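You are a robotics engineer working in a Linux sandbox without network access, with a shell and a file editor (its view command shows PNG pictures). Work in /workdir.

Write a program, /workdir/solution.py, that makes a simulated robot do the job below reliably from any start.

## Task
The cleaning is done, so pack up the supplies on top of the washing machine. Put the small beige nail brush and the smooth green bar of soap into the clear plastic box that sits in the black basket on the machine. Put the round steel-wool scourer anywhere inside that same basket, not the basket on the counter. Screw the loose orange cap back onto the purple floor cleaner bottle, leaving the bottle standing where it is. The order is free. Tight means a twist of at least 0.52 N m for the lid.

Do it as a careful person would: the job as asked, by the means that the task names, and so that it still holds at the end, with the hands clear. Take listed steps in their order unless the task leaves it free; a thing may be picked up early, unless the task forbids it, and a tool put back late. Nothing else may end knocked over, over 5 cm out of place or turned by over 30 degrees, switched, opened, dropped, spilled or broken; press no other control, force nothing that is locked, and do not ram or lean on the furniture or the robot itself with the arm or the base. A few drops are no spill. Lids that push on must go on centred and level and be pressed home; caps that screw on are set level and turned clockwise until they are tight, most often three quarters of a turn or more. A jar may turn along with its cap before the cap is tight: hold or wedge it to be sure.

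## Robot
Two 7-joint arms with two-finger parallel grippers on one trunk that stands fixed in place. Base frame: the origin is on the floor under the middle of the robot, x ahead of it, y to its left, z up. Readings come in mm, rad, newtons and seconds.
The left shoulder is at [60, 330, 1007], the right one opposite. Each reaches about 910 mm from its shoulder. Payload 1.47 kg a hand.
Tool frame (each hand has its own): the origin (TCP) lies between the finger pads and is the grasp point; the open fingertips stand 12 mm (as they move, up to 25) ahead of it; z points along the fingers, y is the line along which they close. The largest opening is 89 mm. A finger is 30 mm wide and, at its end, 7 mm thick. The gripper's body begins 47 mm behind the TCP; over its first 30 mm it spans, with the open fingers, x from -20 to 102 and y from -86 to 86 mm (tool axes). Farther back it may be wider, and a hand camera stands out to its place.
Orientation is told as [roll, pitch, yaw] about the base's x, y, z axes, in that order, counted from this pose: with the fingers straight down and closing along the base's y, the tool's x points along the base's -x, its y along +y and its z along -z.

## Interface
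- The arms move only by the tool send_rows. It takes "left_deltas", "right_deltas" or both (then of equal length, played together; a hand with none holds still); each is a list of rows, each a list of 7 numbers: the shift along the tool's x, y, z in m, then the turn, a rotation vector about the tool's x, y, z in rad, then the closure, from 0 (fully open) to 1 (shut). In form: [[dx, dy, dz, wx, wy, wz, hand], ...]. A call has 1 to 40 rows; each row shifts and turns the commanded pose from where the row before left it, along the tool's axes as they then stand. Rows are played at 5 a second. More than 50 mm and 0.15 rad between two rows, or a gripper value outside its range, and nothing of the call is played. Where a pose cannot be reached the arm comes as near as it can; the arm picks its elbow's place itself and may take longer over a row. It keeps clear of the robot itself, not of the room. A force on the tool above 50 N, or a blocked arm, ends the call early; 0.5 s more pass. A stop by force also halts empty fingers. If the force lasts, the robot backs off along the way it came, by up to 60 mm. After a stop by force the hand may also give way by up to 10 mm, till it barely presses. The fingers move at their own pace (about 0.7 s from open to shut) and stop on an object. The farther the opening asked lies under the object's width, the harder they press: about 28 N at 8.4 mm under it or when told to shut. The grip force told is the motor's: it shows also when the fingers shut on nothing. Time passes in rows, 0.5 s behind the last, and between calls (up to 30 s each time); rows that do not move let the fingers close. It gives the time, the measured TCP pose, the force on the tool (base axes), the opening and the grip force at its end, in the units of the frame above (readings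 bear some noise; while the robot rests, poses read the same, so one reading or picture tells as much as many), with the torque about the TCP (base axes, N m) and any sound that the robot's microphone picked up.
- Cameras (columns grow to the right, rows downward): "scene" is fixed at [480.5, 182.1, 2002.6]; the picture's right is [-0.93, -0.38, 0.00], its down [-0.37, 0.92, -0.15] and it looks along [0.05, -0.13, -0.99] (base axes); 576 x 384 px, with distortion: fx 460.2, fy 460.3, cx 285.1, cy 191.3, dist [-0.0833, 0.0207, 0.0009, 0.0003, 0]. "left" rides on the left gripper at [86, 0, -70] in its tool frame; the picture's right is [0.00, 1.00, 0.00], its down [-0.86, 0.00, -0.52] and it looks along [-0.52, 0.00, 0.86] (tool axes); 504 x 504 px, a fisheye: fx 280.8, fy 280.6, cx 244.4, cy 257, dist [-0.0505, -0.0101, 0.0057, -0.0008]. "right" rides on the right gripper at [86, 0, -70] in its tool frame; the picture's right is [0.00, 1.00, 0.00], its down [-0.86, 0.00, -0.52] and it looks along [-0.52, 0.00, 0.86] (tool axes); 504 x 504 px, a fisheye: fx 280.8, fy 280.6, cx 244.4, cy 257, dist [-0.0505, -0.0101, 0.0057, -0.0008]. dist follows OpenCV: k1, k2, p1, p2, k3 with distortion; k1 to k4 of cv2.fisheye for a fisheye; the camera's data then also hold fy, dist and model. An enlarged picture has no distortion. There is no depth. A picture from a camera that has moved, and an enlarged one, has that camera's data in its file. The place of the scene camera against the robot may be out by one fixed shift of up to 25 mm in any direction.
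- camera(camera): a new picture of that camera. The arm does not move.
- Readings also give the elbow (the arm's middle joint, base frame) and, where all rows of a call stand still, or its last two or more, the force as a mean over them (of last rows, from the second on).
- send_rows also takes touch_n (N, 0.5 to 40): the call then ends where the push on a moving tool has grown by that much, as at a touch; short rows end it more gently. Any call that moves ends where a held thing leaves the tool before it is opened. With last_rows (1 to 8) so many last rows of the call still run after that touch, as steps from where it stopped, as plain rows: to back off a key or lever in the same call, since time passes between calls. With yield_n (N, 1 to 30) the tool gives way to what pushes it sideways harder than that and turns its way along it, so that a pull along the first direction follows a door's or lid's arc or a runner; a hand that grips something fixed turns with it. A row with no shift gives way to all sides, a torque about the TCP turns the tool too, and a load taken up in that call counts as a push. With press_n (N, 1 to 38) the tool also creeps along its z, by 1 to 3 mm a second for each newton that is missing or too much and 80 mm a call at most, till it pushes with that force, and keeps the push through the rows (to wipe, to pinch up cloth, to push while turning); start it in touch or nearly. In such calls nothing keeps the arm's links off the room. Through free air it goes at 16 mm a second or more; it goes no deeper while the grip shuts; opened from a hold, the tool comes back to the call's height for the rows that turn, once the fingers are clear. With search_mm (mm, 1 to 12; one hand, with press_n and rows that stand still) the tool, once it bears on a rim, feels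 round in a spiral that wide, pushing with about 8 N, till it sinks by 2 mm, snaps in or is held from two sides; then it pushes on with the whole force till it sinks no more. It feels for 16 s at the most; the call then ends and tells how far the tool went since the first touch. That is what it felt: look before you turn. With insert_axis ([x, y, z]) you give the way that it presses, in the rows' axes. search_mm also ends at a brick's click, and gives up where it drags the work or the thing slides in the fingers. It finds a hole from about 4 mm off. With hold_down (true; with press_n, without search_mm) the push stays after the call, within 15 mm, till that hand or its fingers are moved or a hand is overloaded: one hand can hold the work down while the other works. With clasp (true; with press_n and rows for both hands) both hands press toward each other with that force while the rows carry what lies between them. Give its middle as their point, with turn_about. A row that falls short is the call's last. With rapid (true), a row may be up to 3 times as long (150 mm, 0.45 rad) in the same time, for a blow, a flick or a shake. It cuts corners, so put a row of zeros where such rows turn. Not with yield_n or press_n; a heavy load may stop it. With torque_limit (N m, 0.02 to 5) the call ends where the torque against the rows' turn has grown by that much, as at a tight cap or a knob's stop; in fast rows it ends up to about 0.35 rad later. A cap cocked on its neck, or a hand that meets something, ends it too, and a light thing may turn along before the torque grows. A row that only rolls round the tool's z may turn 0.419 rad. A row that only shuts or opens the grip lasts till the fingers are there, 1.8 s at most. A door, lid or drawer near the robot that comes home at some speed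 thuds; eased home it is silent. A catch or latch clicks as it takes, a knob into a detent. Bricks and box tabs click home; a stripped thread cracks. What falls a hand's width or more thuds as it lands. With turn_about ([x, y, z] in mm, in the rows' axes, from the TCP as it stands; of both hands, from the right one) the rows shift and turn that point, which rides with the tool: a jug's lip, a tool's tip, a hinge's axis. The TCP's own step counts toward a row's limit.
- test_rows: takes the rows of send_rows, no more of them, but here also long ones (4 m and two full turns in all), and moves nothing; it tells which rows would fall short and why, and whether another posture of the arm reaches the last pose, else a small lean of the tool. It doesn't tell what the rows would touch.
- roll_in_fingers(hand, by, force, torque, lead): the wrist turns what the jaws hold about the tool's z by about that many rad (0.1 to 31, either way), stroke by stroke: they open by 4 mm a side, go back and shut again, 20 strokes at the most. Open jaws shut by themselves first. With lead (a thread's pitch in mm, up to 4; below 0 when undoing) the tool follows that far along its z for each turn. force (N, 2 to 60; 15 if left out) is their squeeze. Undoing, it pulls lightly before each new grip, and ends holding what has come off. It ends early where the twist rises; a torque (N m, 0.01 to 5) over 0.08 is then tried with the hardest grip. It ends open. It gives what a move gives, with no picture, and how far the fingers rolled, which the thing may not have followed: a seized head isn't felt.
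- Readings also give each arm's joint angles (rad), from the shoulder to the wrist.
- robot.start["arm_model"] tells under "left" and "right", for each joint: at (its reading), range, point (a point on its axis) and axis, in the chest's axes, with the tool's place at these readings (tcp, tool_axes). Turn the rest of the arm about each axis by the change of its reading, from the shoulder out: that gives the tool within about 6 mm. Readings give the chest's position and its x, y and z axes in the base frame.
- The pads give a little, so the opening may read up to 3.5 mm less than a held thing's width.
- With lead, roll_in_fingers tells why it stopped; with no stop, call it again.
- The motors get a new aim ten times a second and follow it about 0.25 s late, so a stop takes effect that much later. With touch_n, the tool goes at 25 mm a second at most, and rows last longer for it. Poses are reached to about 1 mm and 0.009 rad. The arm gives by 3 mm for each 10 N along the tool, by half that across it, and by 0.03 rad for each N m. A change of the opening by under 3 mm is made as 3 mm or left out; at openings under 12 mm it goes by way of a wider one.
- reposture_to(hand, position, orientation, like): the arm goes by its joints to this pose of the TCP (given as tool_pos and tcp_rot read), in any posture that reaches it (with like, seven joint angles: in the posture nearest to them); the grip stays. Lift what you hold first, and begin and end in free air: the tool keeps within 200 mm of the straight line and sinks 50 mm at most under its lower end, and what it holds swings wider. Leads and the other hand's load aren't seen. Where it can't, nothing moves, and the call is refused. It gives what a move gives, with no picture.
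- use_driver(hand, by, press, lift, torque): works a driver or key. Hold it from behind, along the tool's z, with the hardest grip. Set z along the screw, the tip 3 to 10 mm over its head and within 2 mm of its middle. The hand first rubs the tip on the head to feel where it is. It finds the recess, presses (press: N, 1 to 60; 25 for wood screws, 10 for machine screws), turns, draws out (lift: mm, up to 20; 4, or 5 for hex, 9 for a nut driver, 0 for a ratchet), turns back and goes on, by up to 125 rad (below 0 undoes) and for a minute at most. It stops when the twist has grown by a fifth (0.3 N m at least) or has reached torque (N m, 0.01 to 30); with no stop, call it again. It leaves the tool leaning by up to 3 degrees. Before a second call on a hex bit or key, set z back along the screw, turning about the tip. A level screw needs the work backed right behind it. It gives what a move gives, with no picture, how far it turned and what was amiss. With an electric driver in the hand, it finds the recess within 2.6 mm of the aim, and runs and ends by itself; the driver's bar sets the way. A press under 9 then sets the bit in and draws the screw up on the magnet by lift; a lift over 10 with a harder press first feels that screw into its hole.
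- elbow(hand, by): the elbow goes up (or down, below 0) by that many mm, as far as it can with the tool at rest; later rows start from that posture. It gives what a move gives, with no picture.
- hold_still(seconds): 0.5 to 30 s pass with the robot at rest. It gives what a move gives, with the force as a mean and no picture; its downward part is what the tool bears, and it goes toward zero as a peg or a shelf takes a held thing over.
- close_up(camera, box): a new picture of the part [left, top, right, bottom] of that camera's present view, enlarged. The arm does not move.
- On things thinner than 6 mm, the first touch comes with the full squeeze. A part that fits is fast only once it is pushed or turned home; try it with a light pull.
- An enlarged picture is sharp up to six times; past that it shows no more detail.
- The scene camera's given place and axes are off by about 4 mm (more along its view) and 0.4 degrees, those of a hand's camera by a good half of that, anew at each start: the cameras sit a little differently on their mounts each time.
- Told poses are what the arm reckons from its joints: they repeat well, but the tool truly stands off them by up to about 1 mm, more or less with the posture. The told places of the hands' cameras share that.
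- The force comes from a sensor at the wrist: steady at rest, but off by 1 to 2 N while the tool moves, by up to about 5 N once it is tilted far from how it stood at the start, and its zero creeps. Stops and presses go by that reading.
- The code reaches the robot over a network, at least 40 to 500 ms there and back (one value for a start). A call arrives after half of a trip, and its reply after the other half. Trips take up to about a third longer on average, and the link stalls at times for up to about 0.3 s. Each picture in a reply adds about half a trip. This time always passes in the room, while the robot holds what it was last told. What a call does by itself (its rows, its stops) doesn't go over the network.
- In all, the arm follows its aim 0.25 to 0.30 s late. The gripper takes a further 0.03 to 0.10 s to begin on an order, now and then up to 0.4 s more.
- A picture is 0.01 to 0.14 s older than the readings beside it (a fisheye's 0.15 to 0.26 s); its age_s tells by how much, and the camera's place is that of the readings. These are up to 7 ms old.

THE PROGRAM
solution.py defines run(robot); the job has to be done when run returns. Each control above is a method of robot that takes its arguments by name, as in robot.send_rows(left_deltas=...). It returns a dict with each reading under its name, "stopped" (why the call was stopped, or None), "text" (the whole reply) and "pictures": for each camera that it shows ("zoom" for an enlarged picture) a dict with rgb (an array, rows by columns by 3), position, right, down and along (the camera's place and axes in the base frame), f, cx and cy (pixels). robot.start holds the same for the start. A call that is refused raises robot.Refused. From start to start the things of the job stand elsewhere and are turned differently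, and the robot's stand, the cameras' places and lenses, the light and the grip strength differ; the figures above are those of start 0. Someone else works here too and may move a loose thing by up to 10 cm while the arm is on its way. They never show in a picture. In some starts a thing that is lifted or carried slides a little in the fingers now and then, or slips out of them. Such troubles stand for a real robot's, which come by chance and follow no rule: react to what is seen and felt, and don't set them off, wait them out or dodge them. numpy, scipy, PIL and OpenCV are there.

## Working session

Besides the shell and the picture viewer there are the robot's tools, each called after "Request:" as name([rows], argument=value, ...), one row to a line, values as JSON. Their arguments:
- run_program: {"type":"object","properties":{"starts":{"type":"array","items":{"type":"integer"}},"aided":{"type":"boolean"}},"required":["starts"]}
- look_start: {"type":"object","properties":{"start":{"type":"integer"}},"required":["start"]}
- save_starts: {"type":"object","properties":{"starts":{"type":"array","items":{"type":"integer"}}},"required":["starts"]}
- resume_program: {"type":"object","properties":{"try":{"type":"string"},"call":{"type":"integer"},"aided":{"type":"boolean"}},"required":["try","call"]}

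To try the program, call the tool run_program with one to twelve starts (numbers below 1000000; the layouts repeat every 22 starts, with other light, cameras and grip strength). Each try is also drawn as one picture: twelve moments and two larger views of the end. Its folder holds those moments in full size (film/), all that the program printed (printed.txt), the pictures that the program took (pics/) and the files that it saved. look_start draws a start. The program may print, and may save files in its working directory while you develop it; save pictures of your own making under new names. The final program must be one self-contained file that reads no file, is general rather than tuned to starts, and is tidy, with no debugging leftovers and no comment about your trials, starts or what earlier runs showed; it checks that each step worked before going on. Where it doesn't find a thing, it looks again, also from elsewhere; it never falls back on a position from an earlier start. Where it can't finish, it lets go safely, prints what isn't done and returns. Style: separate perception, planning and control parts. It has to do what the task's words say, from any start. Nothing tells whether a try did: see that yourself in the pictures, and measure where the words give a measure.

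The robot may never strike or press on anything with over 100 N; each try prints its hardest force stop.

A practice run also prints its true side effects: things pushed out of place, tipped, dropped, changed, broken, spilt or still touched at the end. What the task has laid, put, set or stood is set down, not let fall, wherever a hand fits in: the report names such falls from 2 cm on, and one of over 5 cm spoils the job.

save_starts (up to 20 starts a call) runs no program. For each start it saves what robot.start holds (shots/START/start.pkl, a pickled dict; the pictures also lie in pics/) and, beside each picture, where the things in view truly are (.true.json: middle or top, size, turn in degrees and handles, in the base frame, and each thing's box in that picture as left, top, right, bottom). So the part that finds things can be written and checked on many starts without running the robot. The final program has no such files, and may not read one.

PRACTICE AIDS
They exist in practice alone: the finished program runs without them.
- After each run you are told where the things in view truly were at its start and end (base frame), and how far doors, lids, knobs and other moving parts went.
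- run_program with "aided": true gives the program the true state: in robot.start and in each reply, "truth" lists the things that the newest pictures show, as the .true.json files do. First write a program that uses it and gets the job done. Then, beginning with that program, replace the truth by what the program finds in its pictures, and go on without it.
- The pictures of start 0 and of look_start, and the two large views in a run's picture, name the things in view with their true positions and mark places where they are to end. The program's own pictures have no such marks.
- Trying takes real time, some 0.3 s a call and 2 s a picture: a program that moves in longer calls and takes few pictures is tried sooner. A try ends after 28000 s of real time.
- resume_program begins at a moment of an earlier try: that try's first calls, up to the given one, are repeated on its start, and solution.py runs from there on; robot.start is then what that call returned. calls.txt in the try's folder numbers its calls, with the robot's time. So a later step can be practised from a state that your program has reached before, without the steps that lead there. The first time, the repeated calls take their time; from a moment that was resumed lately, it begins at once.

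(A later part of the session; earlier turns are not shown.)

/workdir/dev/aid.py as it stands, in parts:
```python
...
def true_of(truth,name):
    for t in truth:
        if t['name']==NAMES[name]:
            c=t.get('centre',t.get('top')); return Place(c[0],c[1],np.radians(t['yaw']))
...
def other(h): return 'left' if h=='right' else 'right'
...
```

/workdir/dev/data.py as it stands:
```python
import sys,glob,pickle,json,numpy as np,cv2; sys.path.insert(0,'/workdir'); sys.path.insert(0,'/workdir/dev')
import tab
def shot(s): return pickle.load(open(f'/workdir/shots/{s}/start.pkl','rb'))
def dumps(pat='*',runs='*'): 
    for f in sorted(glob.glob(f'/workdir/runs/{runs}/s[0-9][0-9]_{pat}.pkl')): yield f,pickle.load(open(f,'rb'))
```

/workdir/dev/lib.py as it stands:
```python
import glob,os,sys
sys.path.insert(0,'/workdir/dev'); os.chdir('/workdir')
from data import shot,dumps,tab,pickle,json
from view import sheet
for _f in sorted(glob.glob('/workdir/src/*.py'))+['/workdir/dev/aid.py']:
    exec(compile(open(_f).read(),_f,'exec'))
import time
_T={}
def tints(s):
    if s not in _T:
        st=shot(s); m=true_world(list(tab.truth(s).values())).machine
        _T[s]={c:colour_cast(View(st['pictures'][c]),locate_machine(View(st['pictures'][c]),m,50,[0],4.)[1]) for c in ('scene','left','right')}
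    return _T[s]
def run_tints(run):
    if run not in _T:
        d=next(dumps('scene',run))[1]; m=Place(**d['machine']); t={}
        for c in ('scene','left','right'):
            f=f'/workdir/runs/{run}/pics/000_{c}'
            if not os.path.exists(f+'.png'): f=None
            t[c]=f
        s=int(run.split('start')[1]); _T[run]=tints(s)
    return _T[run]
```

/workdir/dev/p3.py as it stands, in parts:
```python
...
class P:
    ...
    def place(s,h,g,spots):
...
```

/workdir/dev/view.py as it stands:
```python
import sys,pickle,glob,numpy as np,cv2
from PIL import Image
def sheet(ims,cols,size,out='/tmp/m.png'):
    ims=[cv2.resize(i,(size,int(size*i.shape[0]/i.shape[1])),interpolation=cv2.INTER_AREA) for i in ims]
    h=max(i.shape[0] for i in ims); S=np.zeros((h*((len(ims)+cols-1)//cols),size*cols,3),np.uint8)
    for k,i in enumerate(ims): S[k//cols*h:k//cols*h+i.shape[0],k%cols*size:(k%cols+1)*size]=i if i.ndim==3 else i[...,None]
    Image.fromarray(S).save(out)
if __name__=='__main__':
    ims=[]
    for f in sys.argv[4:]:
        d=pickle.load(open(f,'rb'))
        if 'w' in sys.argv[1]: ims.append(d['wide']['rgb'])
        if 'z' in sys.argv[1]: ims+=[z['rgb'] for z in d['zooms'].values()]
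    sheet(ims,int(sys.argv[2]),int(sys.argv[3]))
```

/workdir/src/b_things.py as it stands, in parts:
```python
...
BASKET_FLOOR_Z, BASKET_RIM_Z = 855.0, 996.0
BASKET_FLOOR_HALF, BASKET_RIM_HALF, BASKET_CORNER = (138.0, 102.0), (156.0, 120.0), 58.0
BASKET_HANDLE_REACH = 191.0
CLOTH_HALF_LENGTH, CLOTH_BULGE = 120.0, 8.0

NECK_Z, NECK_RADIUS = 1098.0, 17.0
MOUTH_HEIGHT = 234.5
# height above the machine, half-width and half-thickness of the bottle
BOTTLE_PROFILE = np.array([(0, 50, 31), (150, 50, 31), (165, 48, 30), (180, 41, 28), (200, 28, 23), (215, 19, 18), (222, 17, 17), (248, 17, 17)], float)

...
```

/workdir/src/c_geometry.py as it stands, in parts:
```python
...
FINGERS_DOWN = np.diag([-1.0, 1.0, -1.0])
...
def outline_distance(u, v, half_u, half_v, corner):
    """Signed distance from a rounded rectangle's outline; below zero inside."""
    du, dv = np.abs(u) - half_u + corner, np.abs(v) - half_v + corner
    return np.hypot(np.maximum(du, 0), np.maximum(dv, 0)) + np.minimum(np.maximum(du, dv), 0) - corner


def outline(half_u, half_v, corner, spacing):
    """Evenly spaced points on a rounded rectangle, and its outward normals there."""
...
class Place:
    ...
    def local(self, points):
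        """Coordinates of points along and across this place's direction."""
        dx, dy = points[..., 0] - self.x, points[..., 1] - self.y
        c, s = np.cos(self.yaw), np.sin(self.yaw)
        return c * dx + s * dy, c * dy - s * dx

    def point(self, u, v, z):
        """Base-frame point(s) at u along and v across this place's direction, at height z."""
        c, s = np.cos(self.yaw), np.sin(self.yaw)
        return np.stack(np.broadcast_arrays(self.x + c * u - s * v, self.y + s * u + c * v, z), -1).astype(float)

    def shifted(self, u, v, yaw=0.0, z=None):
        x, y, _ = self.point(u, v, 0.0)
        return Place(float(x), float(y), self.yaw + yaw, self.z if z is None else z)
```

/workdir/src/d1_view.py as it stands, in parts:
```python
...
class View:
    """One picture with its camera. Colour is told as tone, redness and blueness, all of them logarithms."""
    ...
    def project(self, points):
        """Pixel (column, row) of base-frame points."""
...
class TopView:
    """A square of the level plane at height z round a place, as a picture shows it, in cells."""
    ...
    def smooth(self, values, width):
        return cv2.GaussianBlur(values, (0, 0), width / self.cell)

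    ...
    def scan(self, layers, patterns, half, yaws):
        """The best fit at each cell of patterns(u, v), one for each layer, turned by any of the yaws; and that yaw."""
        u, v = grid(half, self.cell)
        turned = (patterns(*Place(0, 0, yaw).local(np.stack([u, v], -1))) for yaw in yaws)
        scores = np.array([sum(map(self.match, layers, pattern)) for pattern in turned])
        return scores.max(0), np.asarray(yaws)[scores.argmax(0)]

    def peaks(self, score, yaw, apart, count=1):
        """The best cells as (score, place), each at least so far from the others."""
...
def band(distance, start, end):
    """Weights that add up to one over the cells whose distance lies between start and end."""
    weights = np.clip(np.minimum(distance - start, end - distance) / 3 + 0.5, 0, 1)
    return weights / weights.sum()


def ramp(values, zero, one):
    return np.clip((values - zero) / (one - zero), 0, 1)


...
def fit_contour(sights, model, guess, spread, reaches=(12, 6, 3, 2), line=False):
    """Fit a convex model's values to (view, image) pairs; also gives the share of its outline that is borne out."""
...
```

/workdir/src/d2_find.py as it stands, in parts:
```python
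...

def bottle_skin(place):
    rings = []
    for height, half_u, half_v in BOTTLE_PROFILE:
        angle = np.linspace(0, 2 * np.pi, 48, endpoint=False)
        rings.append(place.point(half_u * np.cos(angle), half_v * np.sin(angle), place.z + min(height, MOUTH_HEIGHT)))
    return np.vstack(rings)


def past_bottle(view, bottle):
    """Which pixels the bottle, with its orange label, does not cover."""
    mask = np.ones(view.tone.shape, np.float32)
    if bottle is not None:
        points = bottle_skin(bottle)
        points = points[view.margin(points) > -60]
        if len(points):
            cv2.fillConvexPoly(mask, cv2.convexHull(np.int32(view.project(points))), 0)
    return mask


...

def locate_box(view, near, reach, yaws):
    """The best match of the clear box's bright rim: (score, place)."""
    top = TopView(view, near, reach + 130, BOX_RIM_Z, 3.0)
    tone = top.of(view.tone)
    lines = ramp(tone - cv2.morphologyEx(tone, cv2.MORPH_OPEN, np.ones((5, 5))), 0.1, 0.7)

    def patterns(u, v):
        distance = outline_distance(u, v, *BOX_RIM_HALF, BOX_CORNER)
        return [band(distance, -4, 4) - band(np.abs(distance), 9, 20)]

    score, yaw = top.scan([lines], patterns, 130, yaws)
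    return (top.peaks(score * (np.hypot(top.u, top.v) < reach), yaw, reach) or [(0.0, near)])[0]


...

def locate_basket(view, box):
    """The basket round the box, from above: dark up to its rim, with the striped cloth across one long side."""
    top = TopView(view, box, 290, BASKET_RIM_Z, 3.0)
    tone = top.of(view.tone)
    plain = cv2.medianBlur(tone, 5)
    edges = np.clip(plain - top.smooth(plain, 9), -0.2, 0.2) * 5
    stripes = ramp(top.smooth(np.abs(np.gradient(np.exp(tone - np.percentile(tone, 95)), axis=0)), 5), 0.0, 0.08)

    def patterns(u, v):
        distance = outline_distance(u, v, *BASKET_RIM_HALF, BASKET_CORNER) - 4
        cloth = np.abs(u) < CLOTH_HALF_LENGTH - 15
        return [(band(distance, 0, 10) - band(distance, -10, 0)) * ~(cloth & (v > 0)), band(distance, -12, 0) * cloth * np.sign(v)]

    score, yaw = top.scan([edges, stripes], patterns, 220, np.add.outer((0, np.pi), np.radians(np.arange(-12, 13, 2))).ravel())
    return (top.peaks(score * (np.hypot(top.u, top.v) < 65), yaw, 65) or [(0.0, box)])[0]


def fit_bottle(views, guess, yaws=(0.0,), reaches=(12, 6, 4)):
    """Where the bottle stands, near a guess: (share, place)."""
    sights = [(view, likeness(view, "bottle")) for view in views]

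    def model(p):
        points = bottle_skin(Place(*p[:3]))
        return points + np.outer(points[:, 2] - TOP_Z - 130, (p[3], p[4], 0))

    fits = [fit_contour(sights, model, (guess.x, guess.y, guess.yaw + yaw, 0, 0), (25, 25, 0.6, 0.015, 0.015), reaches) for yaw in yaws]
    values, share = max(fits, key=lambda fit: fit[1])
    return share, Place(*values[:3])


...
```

View /tmp/m.png

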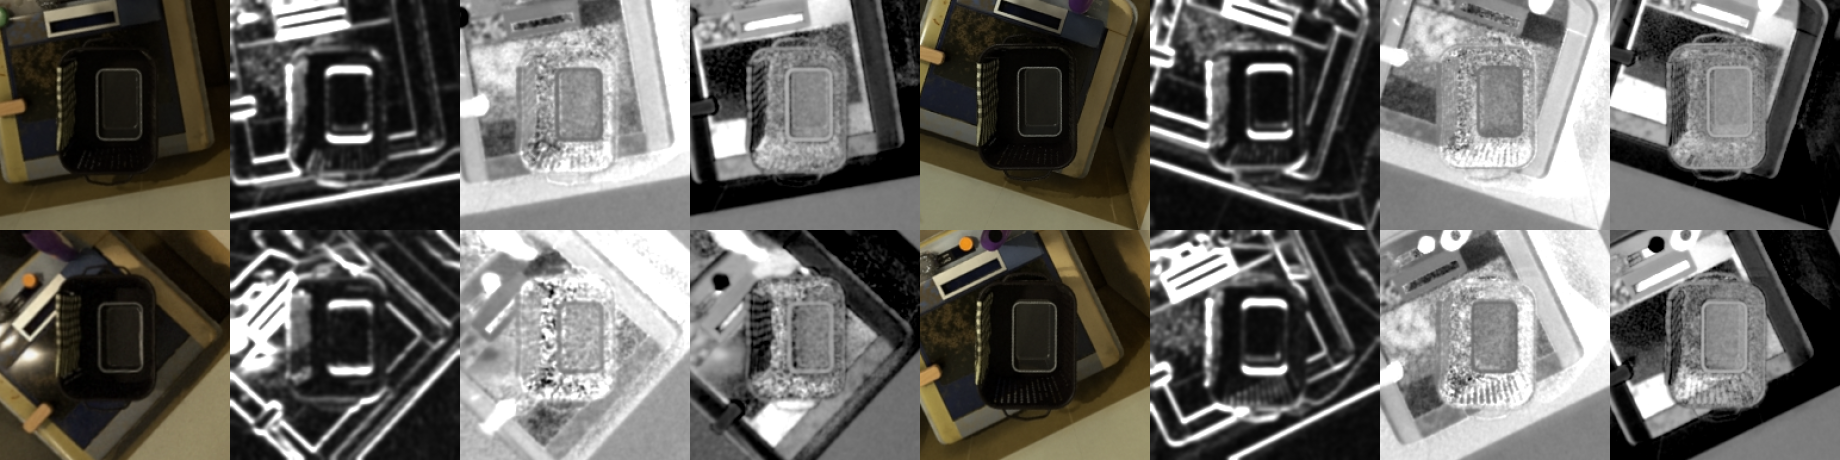

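```bash
cd /workdir && python3 - <<'E'
p='/workdir/src/d2_find.py'; s=open(p).read()
i=s.index('def locate_basket'); j=s.index('def fit_bottle')
s=s[:i]+'''def locate_basket(view, box):
    """The basket round the box, from above: dark up to its rim, with the striped cloth across one long side."""
    top = TopView(view, box, 290, BASKET_RIM_Z, 3.0)
    plain = cv2.medianBlur(top.of(view.tone), 5)
    edges = np.clip(plain - top.smooth(plain, 9), -0.2, 0.2) * 5
    cream = ramp(top.of(view.blueness), -0.05, -0.2) * ramp(top.of(view.redness), 0.12, 0.04)

    def patterns(u, v):
        distance = outline_distance(u, v, *BASKET_RIM_HALF, BASKET_CORNER) - 4
        cloth = (np.abs(u) < CLOTH_HALF_LENGTH - 15) & (v > 0)
        return [(band(distance, 0, 10) - band(distance, -10, 0)) * ~cloth, 8 * band(distance, -16, 4) * cloth]

    found = []
    for side in (0, np.pi):
        score, yaw = top.scan([edges, bright_lines(top) * cream], patterns, 220, side + np.radians(np.arange(-12, 13, 4)))
        usual = box.shifted(0, 0, side).shifted(0, BOX_OFFSET)
        off = np.hypot(*usual.local(top.points))
        found += top.peaks(1 + score - np.minimum(off / 50, 0.4) - 2 * np.abs(yaw - side) - 2 * (off > 60), yaw, 60)
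    return max(found, key=lambda peak: peak[0])


'''+s[j:]
s=s.replace('''    tone = top.of(view.tone)
    lines = ramp(tone - cv2.morphologyEx(tone, cv2.MORPH_OPEN, np.ones((5, 5))), 0.1, 0.7)
''','').replace("top.scan([lines], patterns, 130, yaws)","top.scan([bright_lines(top)], patterns, 130, yaws)")
s=s.replace('''def locate_box(''','''def bright_lines(top):
    tone = top.of(top.view.tone)
    return ramp(tone - cv2.morphologyEx(tone, cv2.MORPH_OPEN, np.ones((5, 5))), 0.1, 0.7)


def locate_box(''')
i=s.index('def bottle_skin'); j=s.index('def past_bottle')
s=s[:i]+'''def bottle_skin(place):
    """Points on the bottle; its body is a little squarer than an ellipse."""
    angle = np.linspace(0, 2 * np.pi, 48, endpoint=False)
    height, half_u, half_v = BOTTLE_PROFILE.T[..., None]
    power = np.where(half_u > half_v, 0.8, 1.0)
    u, v = (half * np.sign(wave) * np.abs(wave) ** power for half, wave in ((half_u, np.cos(angle)), (half_v, np.sin(angle))))
    return place.point(u, v, place.z + height).reshape(-1, 3)


'''+s[j:]
open(p,'w').write(s)
p='/workdir/src/b_things.py'; s=open(p).read()
i=s.index('BOTTLE_PROFILE = '); j=s.index('\n',i)
s=s[:i]+'''BOTTLE_PROFILE = np.array([(0, 46.2, 27.7), (8, 47.7, 28), (80, 50, 29), (120, 50.6, 29.7), (145, 50, 30.5), (165, 47, 29.2),
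                           (185, 38.8, 26), (205, 27.5, 21.3), (222, 16.5, 16.5), (MOUTH_HEIGHT, 16, 16)])'''+s[j:]
s=s.replace("BASKET_HANDLE_REACH = 191.0\n","BASKET_HANDLE_REACH = 191.0\nBOX_OFFSET = 24.0                      # the cloth leaves the box this far off the basket's middle\n")
open(p,'w').write(s)
E
python3 dev/d8.py | cut -c1-120
```

```text
 0 box [-1. -1.] -0 basket 1.96 [-5. -0.] 4 | 0.54 [ 1. -1.] -3 | 0.80 [ 1. -2.] -1 | 0.47 [ 5. -2.] -6 | 0.67 [-2. -3.]
 1 box [0. 2.] -0 basket 1.85 [3. 6.] -0 | 0.50 [2. 1.] -0 | 0.63 [4. 1.] -3 | 0.68 [ 4. -0.] 0 | 0.63 [-0.  2.] 0 0.8
 2 box [-0. -2.] 0 basket 2.26 [-6.  0.] 0 | 0.60 [ 2. -2.] -0 | 0.86 [ 1. -3.] -1 | 0.47 [ 3. -1.] 6 | 0.62 [ 4. -2.] -
 3 box [-3.  3.] 0 basket 2.16 [-3.  2.] 0 | 0.45 [-2.  0.] -4 | 0.59 [-0. -5.] -6 | 0.53 [1. 0.] -2 | 0.65 [-1.  3.] -7
 4 box [-1. -1.] 0 basket 1.79 [5. 4.] 0 | 0.57 [2. 1.] 7 | 0.76 [ 3. -1.] 6 | 0.55 [-1. -0.] -0 | 0.63 [3. 2.] 0 0.7
 5 box [-0.  0.] -0 basket 2.15 [2. 2.] 1 | 0.56 [ 1. -1.] -1 | 0.92 [ 1. -1.] -1 | 0.54 [ 2. -1.] -1 | 0.08 [ -99. -219
 6 box [-1.  0.] -0 basket 1.80 [1. 2.] -0 | 0.50 [ 1. -5.] -2 | 0.75 [ 2. -3.] 3 | 0.54 [ 1. -6.] 4 | 0.64 [ 0. -5.] -2
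 7 box [-1. -2.] -0 basket 1.86 [-8.  0.] 1 | 0.47 [ 1. -3.] 6 | 0.72 [ 2. -5.] 6 | 0.53 [-3. -4.] 1 | 0.08 [ -49. -194.
 8 box [-2. -3.] 0 basket 1.96 [-5.  3.] 0 | 0.43 [ 2. -3.] -0 | 0.73 [ 4. -3.] 3 | 0.56 [ 1. -3.] -5 | 0.02 [ 118. -308
 9 box [-1. -2.] -1 basket 2.07 [0. 2.] -1 | 0.50 [ 1. -0.] -4 | 0.74 [ 4. -3.] -1 | 0.54 [3. 1.] -0 | 0.60 [-0.  1.] 0 
10 box [-0. -4.] -1 basket 1.94 [ 1. -2.] -1 | 0.37 [-1. -3.] -2 | 0.76 [ 2. -5.] -0 | 0.69 [-2. -2.] -0 | 0.04 [386. -3
11 box [-4. -4.] -0 basket 2.11 [-8. -2.] -0 | 0.46 [1. 0.] -3 | 0.63 [ 3. -5.] 3 | 0.64 [3. 2.] -2 | 0.64 [-1. -2.] 2 0
12 box [-0.  1.] 0 basket 1.65 [ 0. -1.] 0 | 0.36 [ 2. -2.] 1 | 0.61 [-1.  2.] 2 | 0.63 [ 2. -4.] -4 | 0.22 [3. 3.] 4 0.
13 box [-2. -1.] 0 basket 2.24 [-6. -3.] 0 | 0.66 [ 0. -1.] -4 | 0.71 [ 2. -3.] 0 | 0.71 [1. 0.] -1 | 0.64 [-0.  0.] -1 
14 box [ 1. -1.] 0 basket 1.92 [-1. -1.] 0 | 0.51 [ 2. -1.] -2 | 0.56 [ 7. -5.] 2 | 0.67 [ 2. -1.] -2 | 0.62 [ 0. -3.] -
15 box [-0. -1.] 0 basket 1.88 [-0.  0.] 0 | 0.50 [-2. -2.] 6 | 0.77 [ 2. -4.] 2 | 0.53 [-2. -2.] 2 | 0.66 [-4. -5.] -1 
16 box [-1. -1.] 1 basket 1.83 [-9. -1.] 1 | 0.54 [-1.  0.] 0 | 0.62 [ 1. -3.] 1 | 0.63 [0. 0.] 0 | 0.59 [-3.  1.] 1 0.7
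17 box [-2.  0.] 0 basket 2.01 [-5. -1.] 0 | 0.45 [ 0. -2.] -5 | 0.63 [ 2. -3.] 9 | 0.47 [ 1. -3.] 2 | 0.62 [1. 1.] 0 0.
18 box [-1. -2.] 0 basket 1.68 [-4.  3.] 0 | 0.41 [ 2. -4.] -3 | 0.58 [ 2. -5.] -2 | 0.47 [ 1. -4.] -9 | 0.11 [ -94. -25
19 box [-2. -1.] 0 basket 1.76 [ 3. -0.] 0 | 0.55 [ 3. -4.] 0 | 0.88 [ 2. -3.] 2 | 0.63 [ 2. -4.] 1 | 0.54 [ 6. -5.] 2 0
20 box [-1. -3.] 0 basket 2.13 [-10.  -2.] 0 | 0.50 [ 1. -4.] -2 | 0.76 [ 1. -8.] -1 | 0.58 [ 2. -3.] -7 | 0.51 [-1. -8.
21 box [-1.  1.] 0 basket 1.63 [-7. -4.] 0 | 0.42 [-1. -1.] 1 | 0.54 [ 0. -5.] -1 | 0.08 [-116.   70.] 14 | 0.56 [1. 1.]
22 box [-0.  4.] -0 basket 2.33 [-1.  3.] -0 | 0.49 [-1. -4.] -2 | 0.57 [-2.  2.] -1 | 0.58 [-2. -4.] 2 | 0.59 [-0. -3.]
23 box [-1. -1.] 0 basket 2.00 [0. 3.] 0 | 0.47 [0. 0.] -0 | 0.43 [ 3. -3.] 8 | 0.68 [1. 0.] -1 | 0.63 [-2.  0.] 4 0.7
24 box [-1.  0.] 1 basket 1.90 [-9.  1.] -3 | 0.48 [ 3. -3.] -7 | 0.88 [ 2. -1.] -2 | 0.50 [ 2. -3.] -1 | 0.10 [ -83. -2
25 box [-1. -1.] -0 basket 2.26 [-8.  1.] -0 | 0.45 [-2. -1.] -7 | 0.90 [3. 1.] -2 | 0.58 [-3. -3.] -2 | 0.70 [-1.  3.] 
26 box [-0.  0.] 0 basket 1.96 [1. 5.] 0 | 0.45 [-0. -0.] -3 | 0.54 [6. 1.] -6 | 0.49 [ 0. -3.] 3 | 0.60 [-0.  1.] 0 0.7
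27 box [-1. -1.] -0 basket 2.09 [1. 0.] 1 | 0.66 [ 2. -2.] -2 | 0.93 [ 2. -2.] -1 | 0.60 [ 3. -2.] 2 | 0.57 [-1. -2.] -1
28 box [-2.  0.] -0 basket 2.20 [-1.  2.] -0 | 0.42 [-1. -2.] -8 | 0.53 [ 1. -3.] -6 | 0.50 [-3. -3.] 1 | 0.59 [-2. -0.]
29 box [-0. -1.] -1 basket 1.63 [2. 7.] 0 | 0.44 [ 0. -0.] 8 | 0.73 [ 4. -3.] 2 | 0.66 [-1. -0.] 3 | 0.08 [ -56. -199.] 
30 box [-0.  0.] -0 basket 1.84 [-2.  5.] -0 | 0.51 [3. 0.] 1 | 0.79 [3. 3.] 3 | 0.61 [ 4. -2.] -5 | 0.11 [ -80. -205.] 
31 box [-0. -1.] -0 basket 2.29 [0. 4.] -0 | 0.54 [ 3. -1.] 1 | 0.81 [ 5. -2.] 2 | 0.52 [ 2. -1.] -0 | 0.52 [ 3. -1.] 1 
32 box [-2.  0.] -0 basket 2.11 [-3.  3.] -0 | 0.53 [-0.  0.] 0 | 0.64 [ 0. -1.] 1 | 0.67 [-0.  0.] 0 | 0.11 [ -40. -159
33 box [-4. -1.] -0 basket 2.03 [-4. -0.] -0 | 0.36 [1. 1.] -0 | 0.47 [-0. -3.] 2 | 0.63 [1. 2.] 0 | 0.24 [ 2. -3.] 1 0.
34 box [-1. -1.] 0 basket 1.95 [-13.   3.] 0 | 0.58 [-0. -2.] 1 | 0.77 [ 2. -2.] 2 | 0.70 [-1. -3.] -1 | 0.64 [1. 4.] 0 
35 box [-2. -2.] 0 basket 1.48 [-2. -5.] 0 | 0.49 [ 2. -4.] -3 | 0.44 [ 4. -2.] -2 | 0.68 [ 1. -4.] -3 | 0.59 [ 2. -9.] 
36 box [ 1. -0.] 0 basket 1.83 [ 1. 12.] 0 | 0.43 [ 1. -0.] -1 | 0.56 [ 0. -0.] 1 | 0.72 [ 1. -0.] -2 | 0.20 [10. 10.] 4
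37 box [-1. -2.] 0 basket 1.87 [-4.  1.] 0 | 0.50 [ 0. -3.] -1 | 0.77 [ 1. -5.] 0 | 0.50 [ 2. -3.] 1 | 0.59 [-2. -2.] -0
38 box [-2. -3.] -0 basket 1.72 [-1.  2.] -0 | 0.48 [ 1. -1.] 1 | 0.51 [ 1. -5.] 7 | 0.57 [2. 0.] 1 | 0.57 [-1. -4.] 2 0
39 box [-1. -2.] -0 basket 2.03 [ 0. -0.] -0 | 0.47 [ 1. -0.] 1 | 0.75 [ 3. -1.] 1 | 0.54 [-3.  1.] 2 | 0.52 [-3. -6.] 1
```

```bash
cd /workdir && python3 - <<'E'
p='/workdir/src/d2_find.py'; s=open(p).read()
i=s.index('    found = []\n    for side in (0, np.pi)'); j=s.index('def fit_bottle')
s=s[:i]+'''    found = []
    for side in (0, np.pi):
        score, yaw = top.scan([edges, bright_lines(top) * cream], patterns, 220, side + np.radians(np.arange(-12, 13, 4)))
        usual = box.shifted(0, 0, side).shifted(0, BOX_OFFSET)
        off = np.hypot(*usual.local(top.points))
        score = 1 + score - np.minimum(off / 50, 0.4) - 2 * np.abs(yaw - side)
        found += [(fit, usual if distance(place, usual) < 20 else place) for fit, place in top.peaks(score * (off < 60), yaw, 60)]
    return max(found, key=lambda peak: peak[0])[1]


'''+s[j:]
s+='''

def fit_mouth(view, bottle):
    """The middle of the bottle's open mouth: (share of its rim that is seen, point)."""
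    rim = outline(MOUTH_RADIUS, MOUTH_RADIUS, MOUTH_RADIUS, 1.5)[0] @ np.eye(2, 3)
    fits = [fit_contour([(view, view.colour)], lambda p: rim + p, bottle.point(u, v, bottle.z + MOUTH_HEIGHT), (8, 8, 2), (5, 3, 2, 1.3))
            for u, v in ((0, 0), (5, 0), (-5, 0), (0, 5), (0, -5))]
    middle, share = max(fits, key=lambda fit: fit[1])
    return share, middle
'''
open(p,'w').write(s)
p='/workdir/src/b_things.py'; s=open(p).read()
s=s.replace("MOUTH_HEIGHT = 234.5\n","MOUTH_HEIGHT, MOUTH_RADIUS = 234.5, 16.5\n").replace("NECK_Z, NECK_RADIUS = 1098.0, 17.0","NECK_Z = 1098.0")
open(p,'w').write(s)
p='/workdir/src/c_geometry.py'; s=open(p).read()
s+='''

def distance(one, other):
    """How far two places are apart, seen from above."""
    return float(np.linalg.norm(one.xy - other.xy))
'''
open(p,'w').write(s)
E
grep -n "NECK_RADIUS" src/*.py; cat > dev/d10.py <<'E'
from lib import *
ims=[]
for f,d in dumps('h*_bottle','011*'):
    if 'neck' not in d['zooms']: continue
    tint=run_tints(f.split('/')[-2])[d['hand']]; T=[t for t in d['truth'] if t['name']=='cleaner bottle'][0]; b=true_of(d['truth'],'bottle')
    R=Rotation.from_euler('xyz',d['st']['left_tcp_rot']).as_matrix()@FINGERS_DOWN
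    for k in ('bottle','wide'):
        v=View(d['zooms'].get(k,d['wide']),tint=tint); q,p=fit_bottle([v],b.shifted(3,3,.1)); print(k,'%.2f'%q,R.T@np.r_[p.xy-b.xy,0],'%.1f'%np.degrees(p.yaw-b.yaw),end=' | ')
    v=View(d['zooms']['neck'],tint=tint); print()
    q,m=fit_mouth(v,p); print('  ',f[-30:],'%.2f'%q,m-b.point(0,0,1084.5),T['tilt'],T['yaw'],T['foot_top_z'],'tool',R.T@(m-b.point(0,0,1084.5)))
    I=np.uint8(np.clip(d['zooms']['neck']['rgb']*1.6,0,255)); rim=outline(MOUTH_RADIUS, MOUTH_RADIUS, MOUTH_RADIUS, 1.5)[0] @ np.eye(2, 3)
    for x in v.project(rim+m): cv2.circle(I,tuple(np.int32(x*16)),16,(0,255,255),-1,cv2.LINE_AA,4)
    ims.append(I)
sheet(ims,3,500)
E
python3 dev/d10.py
```

```text
bottle 0.61 [-4.29  2.68  0.78] 2.0 | wide 0.58 [-4.54  3.18  0.82] 2.1 | 
   1_start45/s04_hover_bottle.pkl 0.76 [-4.91 -2.07  0.53] 2 0.0 [849.0, 1101.0] tool [-4.92  2.07  0.36]
bottle 0.64 [-4.1   2.87  0.73] 0.9 | wide 0.62 [-3.7   2.89  0.66] 0.9 | 
   11_start45/s06_held_bottle.pkl 0.91 [-5.45 -2.35 -0.4 ] 2 0.0 [849.0, 1101.0] tool [-5.29  2.35  1.36]
bottle 0.37 [-1.74 -1.29  0.3 ] 2.1 | wide 0.39 [-1.3  -1.75  0.23] 1.4 | 
   1_start52/s04_hover_bottle.pkl 0.75 [-3.83  2.91  1.24] 2 0.0 [849.0, 1101.0] tool [-4.92 -0.6  -0.39]
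bottle 0.43 [-2.6  -1.28  0.45] 1.3 | wide 0.41 [-1.5  -1.58  0.26] 0.3 | 
   11_start52/s06_held_bottle.pkl 0.87 [-4.01  3.5   0.59] 2 0.0 [849.0, 1101.0] tool [-5.25 -1.02  0.32]
bottle 0.43 [ 0.25  3.55 -0.09] 4.4 | wide 0.45 [ 0.91  2.09 -0.33] 4.6 | 
   1_start61/s04_hover_bottle.pkl 0.74 [ 2.35 -2.36  1.72] 0 120.0 [850.0, 1098.0] tool [ 1.62  2.37 -2.42]
bottle 0.45 [ 0.81  4.46 -0.29] 3.5 | wide 0.41 [ 1.62  3.22 -0.59] 2.8 | 
   11_start61/s06_held_bottle.pkl 0.74 [ 0.7  -2.69  0.98] 0 120.0 [850.0, 1098.0] tool [ 0.33  2.69 -1.16]
```

View /tmp/m.png

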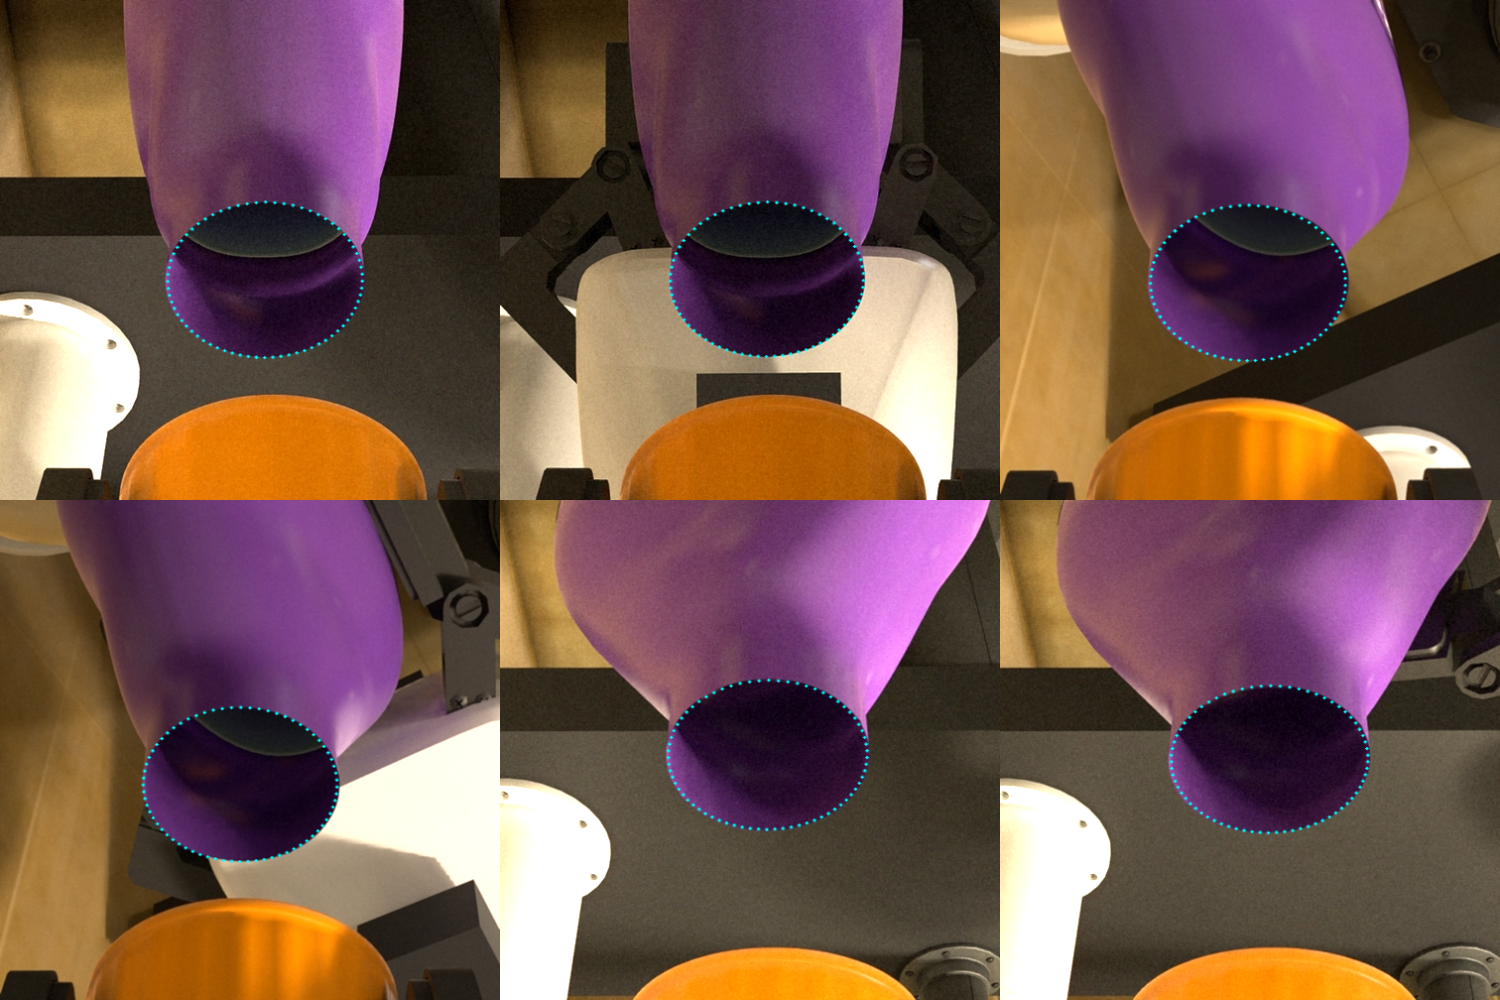

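```bash
cd /workdir && ls src dev && wc -l src/*.py && cat src/a_head.py src/b_things.py src/c_geometry.py
```

```text
dev:
aid.py
base.py
c1.py
c2.py
c3.py
cam.py
d1.py
d10.py
d2.py
d3.py
d4.py
d5.py
d6.py
d7.py
d8.py
d9.py
data.py
fake.py
kin.py
lib.py
mont.py
p1.py
p2.py
p3.py
sc_data.py
t1.py
t2.py
t3.py
t4.py
t5.py
t6.py
t7.py
t8.py
t9.py
view.py

src:
a_head.py
b_things.py
c_geometry.py
d1_view.py
d2_find.py
e1_kinematics.py
e2_world.py
e3_carry.py
e4_bottle.py
f1_control.py
   14 src/a_head.py
   47 src/b_things.py
   93 src/c_geometry.py
  166 src/d1_view.py
  220 src/d2_find.py
  148 src/e1_kinematics.py
  202 src/e2_world.py
  167 src/e3_carry.py
   80 src/e4_bottle.py
   79 src/f1_control.py
 1216 total
"""Pack up the cleaning supplies on the washing machine and cap the floor cleaner.

Parts: what is known of the things, geometry, perception, planning, control, and the job itself.
Lengths are in mm, angles in rad, forces in N, and everything is in the robot's base frame.
"""
import itertools
from dataclasses import dataclass, field

import cv2
import numpy as np
from scipy import ndimage, optimize
from scipy.spatial.transform import Rotation

HANDS = ("left", "right")


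# ======================================================================================
# What the things are like
# ======================================================================================

TOP_Z = 850.0                          # height of the machine's top
MACHINE_HALF = (280.0, 297.0)          # half its depth (front to back) and half its width
BACK_GAP, SIDE_GAP = 45.0, 170.0       # room between it and the walls behind it and to its left
COUNTER_GAP, COUNTER_Z = 90.0, 1130.0  # room to its right, and the height of the clutter there
LID_HANDLE = (-152.0, 0.0, 40.0, 105.0, 9.0)   # middle (u, v), half sizes and height of the lid's raised handle

BOX_FLOOR_Z, BOX_RIM_Z = 858.0, 920.0
BOX_FLOOR_HALF, BOX_RIM_HALF, BOX_CORNER = (84.5, 49.5), (94.5, 59.5), 20.0
BASKET_FLOOR_Z, BASKET_RIM_Z = 855.0, 996.0
BASKET_FLOOR_HALF, BASKET_RIM_HALF, BASKET_CORNER = (138.0, 102.0), (156.0, 120.0), 58.0
BASKET_HANDLE_REACH = 191.0
BOX_OFFSET = 24.0                      # the cloth leaves the box this far off the basket's middle
CLOTH_HALF_LENGTH, CLOTH_BULGE = 120.0, 8.0

NECK_Z = 1098.0
MOUTH_HEIGHT, MOUTH_RADIUS = 234.5, 16.5
# height above the machine, half-width and half-thickness of the bottle
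BOTTLE_PROFILE = np.array([(0, 46.2, 27.7), (8, 47.7, 28), (80, 50, 29), (120, 50.6, 29.7), (145, 50, 30.5), (165, 47, 29.2),
                           (185, 38.8, 26), (205, 27.5, 21.3), (222, 16.5, 16.5), (MOUTH_HEIGHT, 16, 16)])


@dataclass(frozen=True)
class Shape:
    """A small thing as it lies: a slab with rounded corners."""
    length: float
    width: float
    height: float
    corner: float
    grip_height: float     # where the pads are to press on it
    tip_height: float      # how far over its underside the fingertips stay
    profile: tuple = ()    # heights on its coloured part, each with how far the side is set in there

    @property
    def round(self):
        return self.length == self.width


SHAPES = {"soap": Shape(87, 56.6, 30, 22.5, 15, 6, ((0, 10), (2, 5), (7, 1.5), (15, 0), (23, 1.5), (28, 5), (30, 10))),
          "brush": Shape(95, 36, 34, 12, 22, 11, ((18, 1), (20, 0), (31, 0), (34, 3))),
          "cap": Shape(38.8, 38.8, 24, 19.4, 14, 6, ((0, 0), (22, 0), (23.4, 0.6), (24, 2))),
          "scourer": Shape(74, 74, 35, 37, 17, 7)}


# ======================================================================================
# Geometry
# ======================================================================================

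X, Y, Z = np.eye(3)
FINGERS_DOWN = np.diag([-1.0, 1.0, -1.0])


def turn(axis, angle):
    """Rotation matrices about one unit axis, for an angle or an array of angles."""
    k = np.cross(np.eye(3), axis)
    angle = np.asarray(angle, float)[..., None, None]
    return np.eye(3) + np.sin(angle) * k + (1 - np.cos(angle)) * (k @ k)


def tool_axes(yaw, pitch=0.0, roll=0.0):
    """Tool orientation over a thing whose length lies along yaw: pitched about the closing line, then rolled."""
    return turn(Z, yaw) @ turn(X, roll) @ turn(Y, pitch) @ FINGERS_DOWN


def roll_pitch_yaw(axes):
    """A tool orientation as the robot tells it."""
    spin = axes @ FINGERS_DOWN
    yaw = np.arctan2(spin[1, 0], spin[0, 0])
    rest = turn(Z, -yaw) @ spin
    return [float(np.arctan2(-rest[1, 2], rest[1, 1])), float(np.arctan2(-rest[2, 0], rest[0, 0])), float(yaw)]


def rotation_between(start, end):
    """Rotation vector(s), in base axes, that take one orientation to another."""
    return Rotation.from_matrix(end @ np.swapaxes(start, -1, -2)).as_rotvec()


def wrap(angle, period=2 * np.pi):
    return (angle + period / 2) % period - period / 2


def unit(vector):
    return vector / np.linalg.norm(vector, axis=-1, keepdims=True)


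def outline_distance(u, v, half_u, half_v, corner):
    """Signed distance from a rounded rectangle's outline; below zero inside."""
    du, dv = np.abs(u) - half_u + corner, np.abs(v) - half_v + corner
    return np.hypot(np.maximum(du, 0), np.maximum(dv, 0)) + np.minimum(np.maximum(du, dv), 0) - corner


def outline(half_u, half_v, corner, spacing):
    """Evenly spaced points on a rounded rectangle, and its outward normals there."""
    angles = np.concatenate([np.linspace(k, k + 1, 12) for k in range(4)]) * np.pi / 2
    signs = np.repeat([(1, 1), (-1, 1), (-1, -1), (1, -1)], 12, axis=0)
    normals = np.stack([np.cos(angles), np.sin(angles)], 1)
    dense = np.hstack([signs * (half_u - corner, half_v - corner) + corner * normals, normals])
    dense = np.vstack([dense, dense[:1]])
    along = np.r_[0, np.cumsum(np.linalg.norm(np.diff(dense[:, :2], axis=0), axis=1) + 1e-9)]
    at = np.linspace(0, along[-1], int(np.ceil(along[-1] / spacing)), endpoint=False)
    even = np.stack([np.interp(at, along, column) for column in dense.T], 1)
    return even[:, :2], unit(even[:, 2:])


@dataclass(frozen=True)
class Place:
    """Where something stands, seen from above, and the height of what it stands on."""
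    x: float
    y: float
    yaw: float = 0.0
    z: float = TOP_Z

    @property
    def xy(self):
        return np.array([self.x, self.y])

    def local(self, points):
        """Coordinates of points along and across this place's direction."""
        dx, dy = points[..., 0] - self.x, points[..., 1] - self.y
        c, s = np.cos(self.yaw), np.sin(self.yaw)
        return c * dx + s * dy, c * dy - s * dx

    def point(self, u, v, z):
        """Base-frame point(s) at u along and v across this place's direction, at height z."""
        c, s = np.cos(self.yaw), np.sin(self.yaw)
        return np.stack(np.broadcast_arrays(self.x + c * u - s * v, self.y + s * u + c * v, z), -1).astype(float)

    def shifted(self, u, v, yaw=0.0, z=None):
        x, y, _ = self.point(u, v, 0.0)
        return Place(float(x), float(y), self.yaw + yaw, self.z if z is None else z)


def distance(one, other):
    """How far two places are apart, seen from above."""
    return float(np.linalg.norm(one.xy - other.xy))
```

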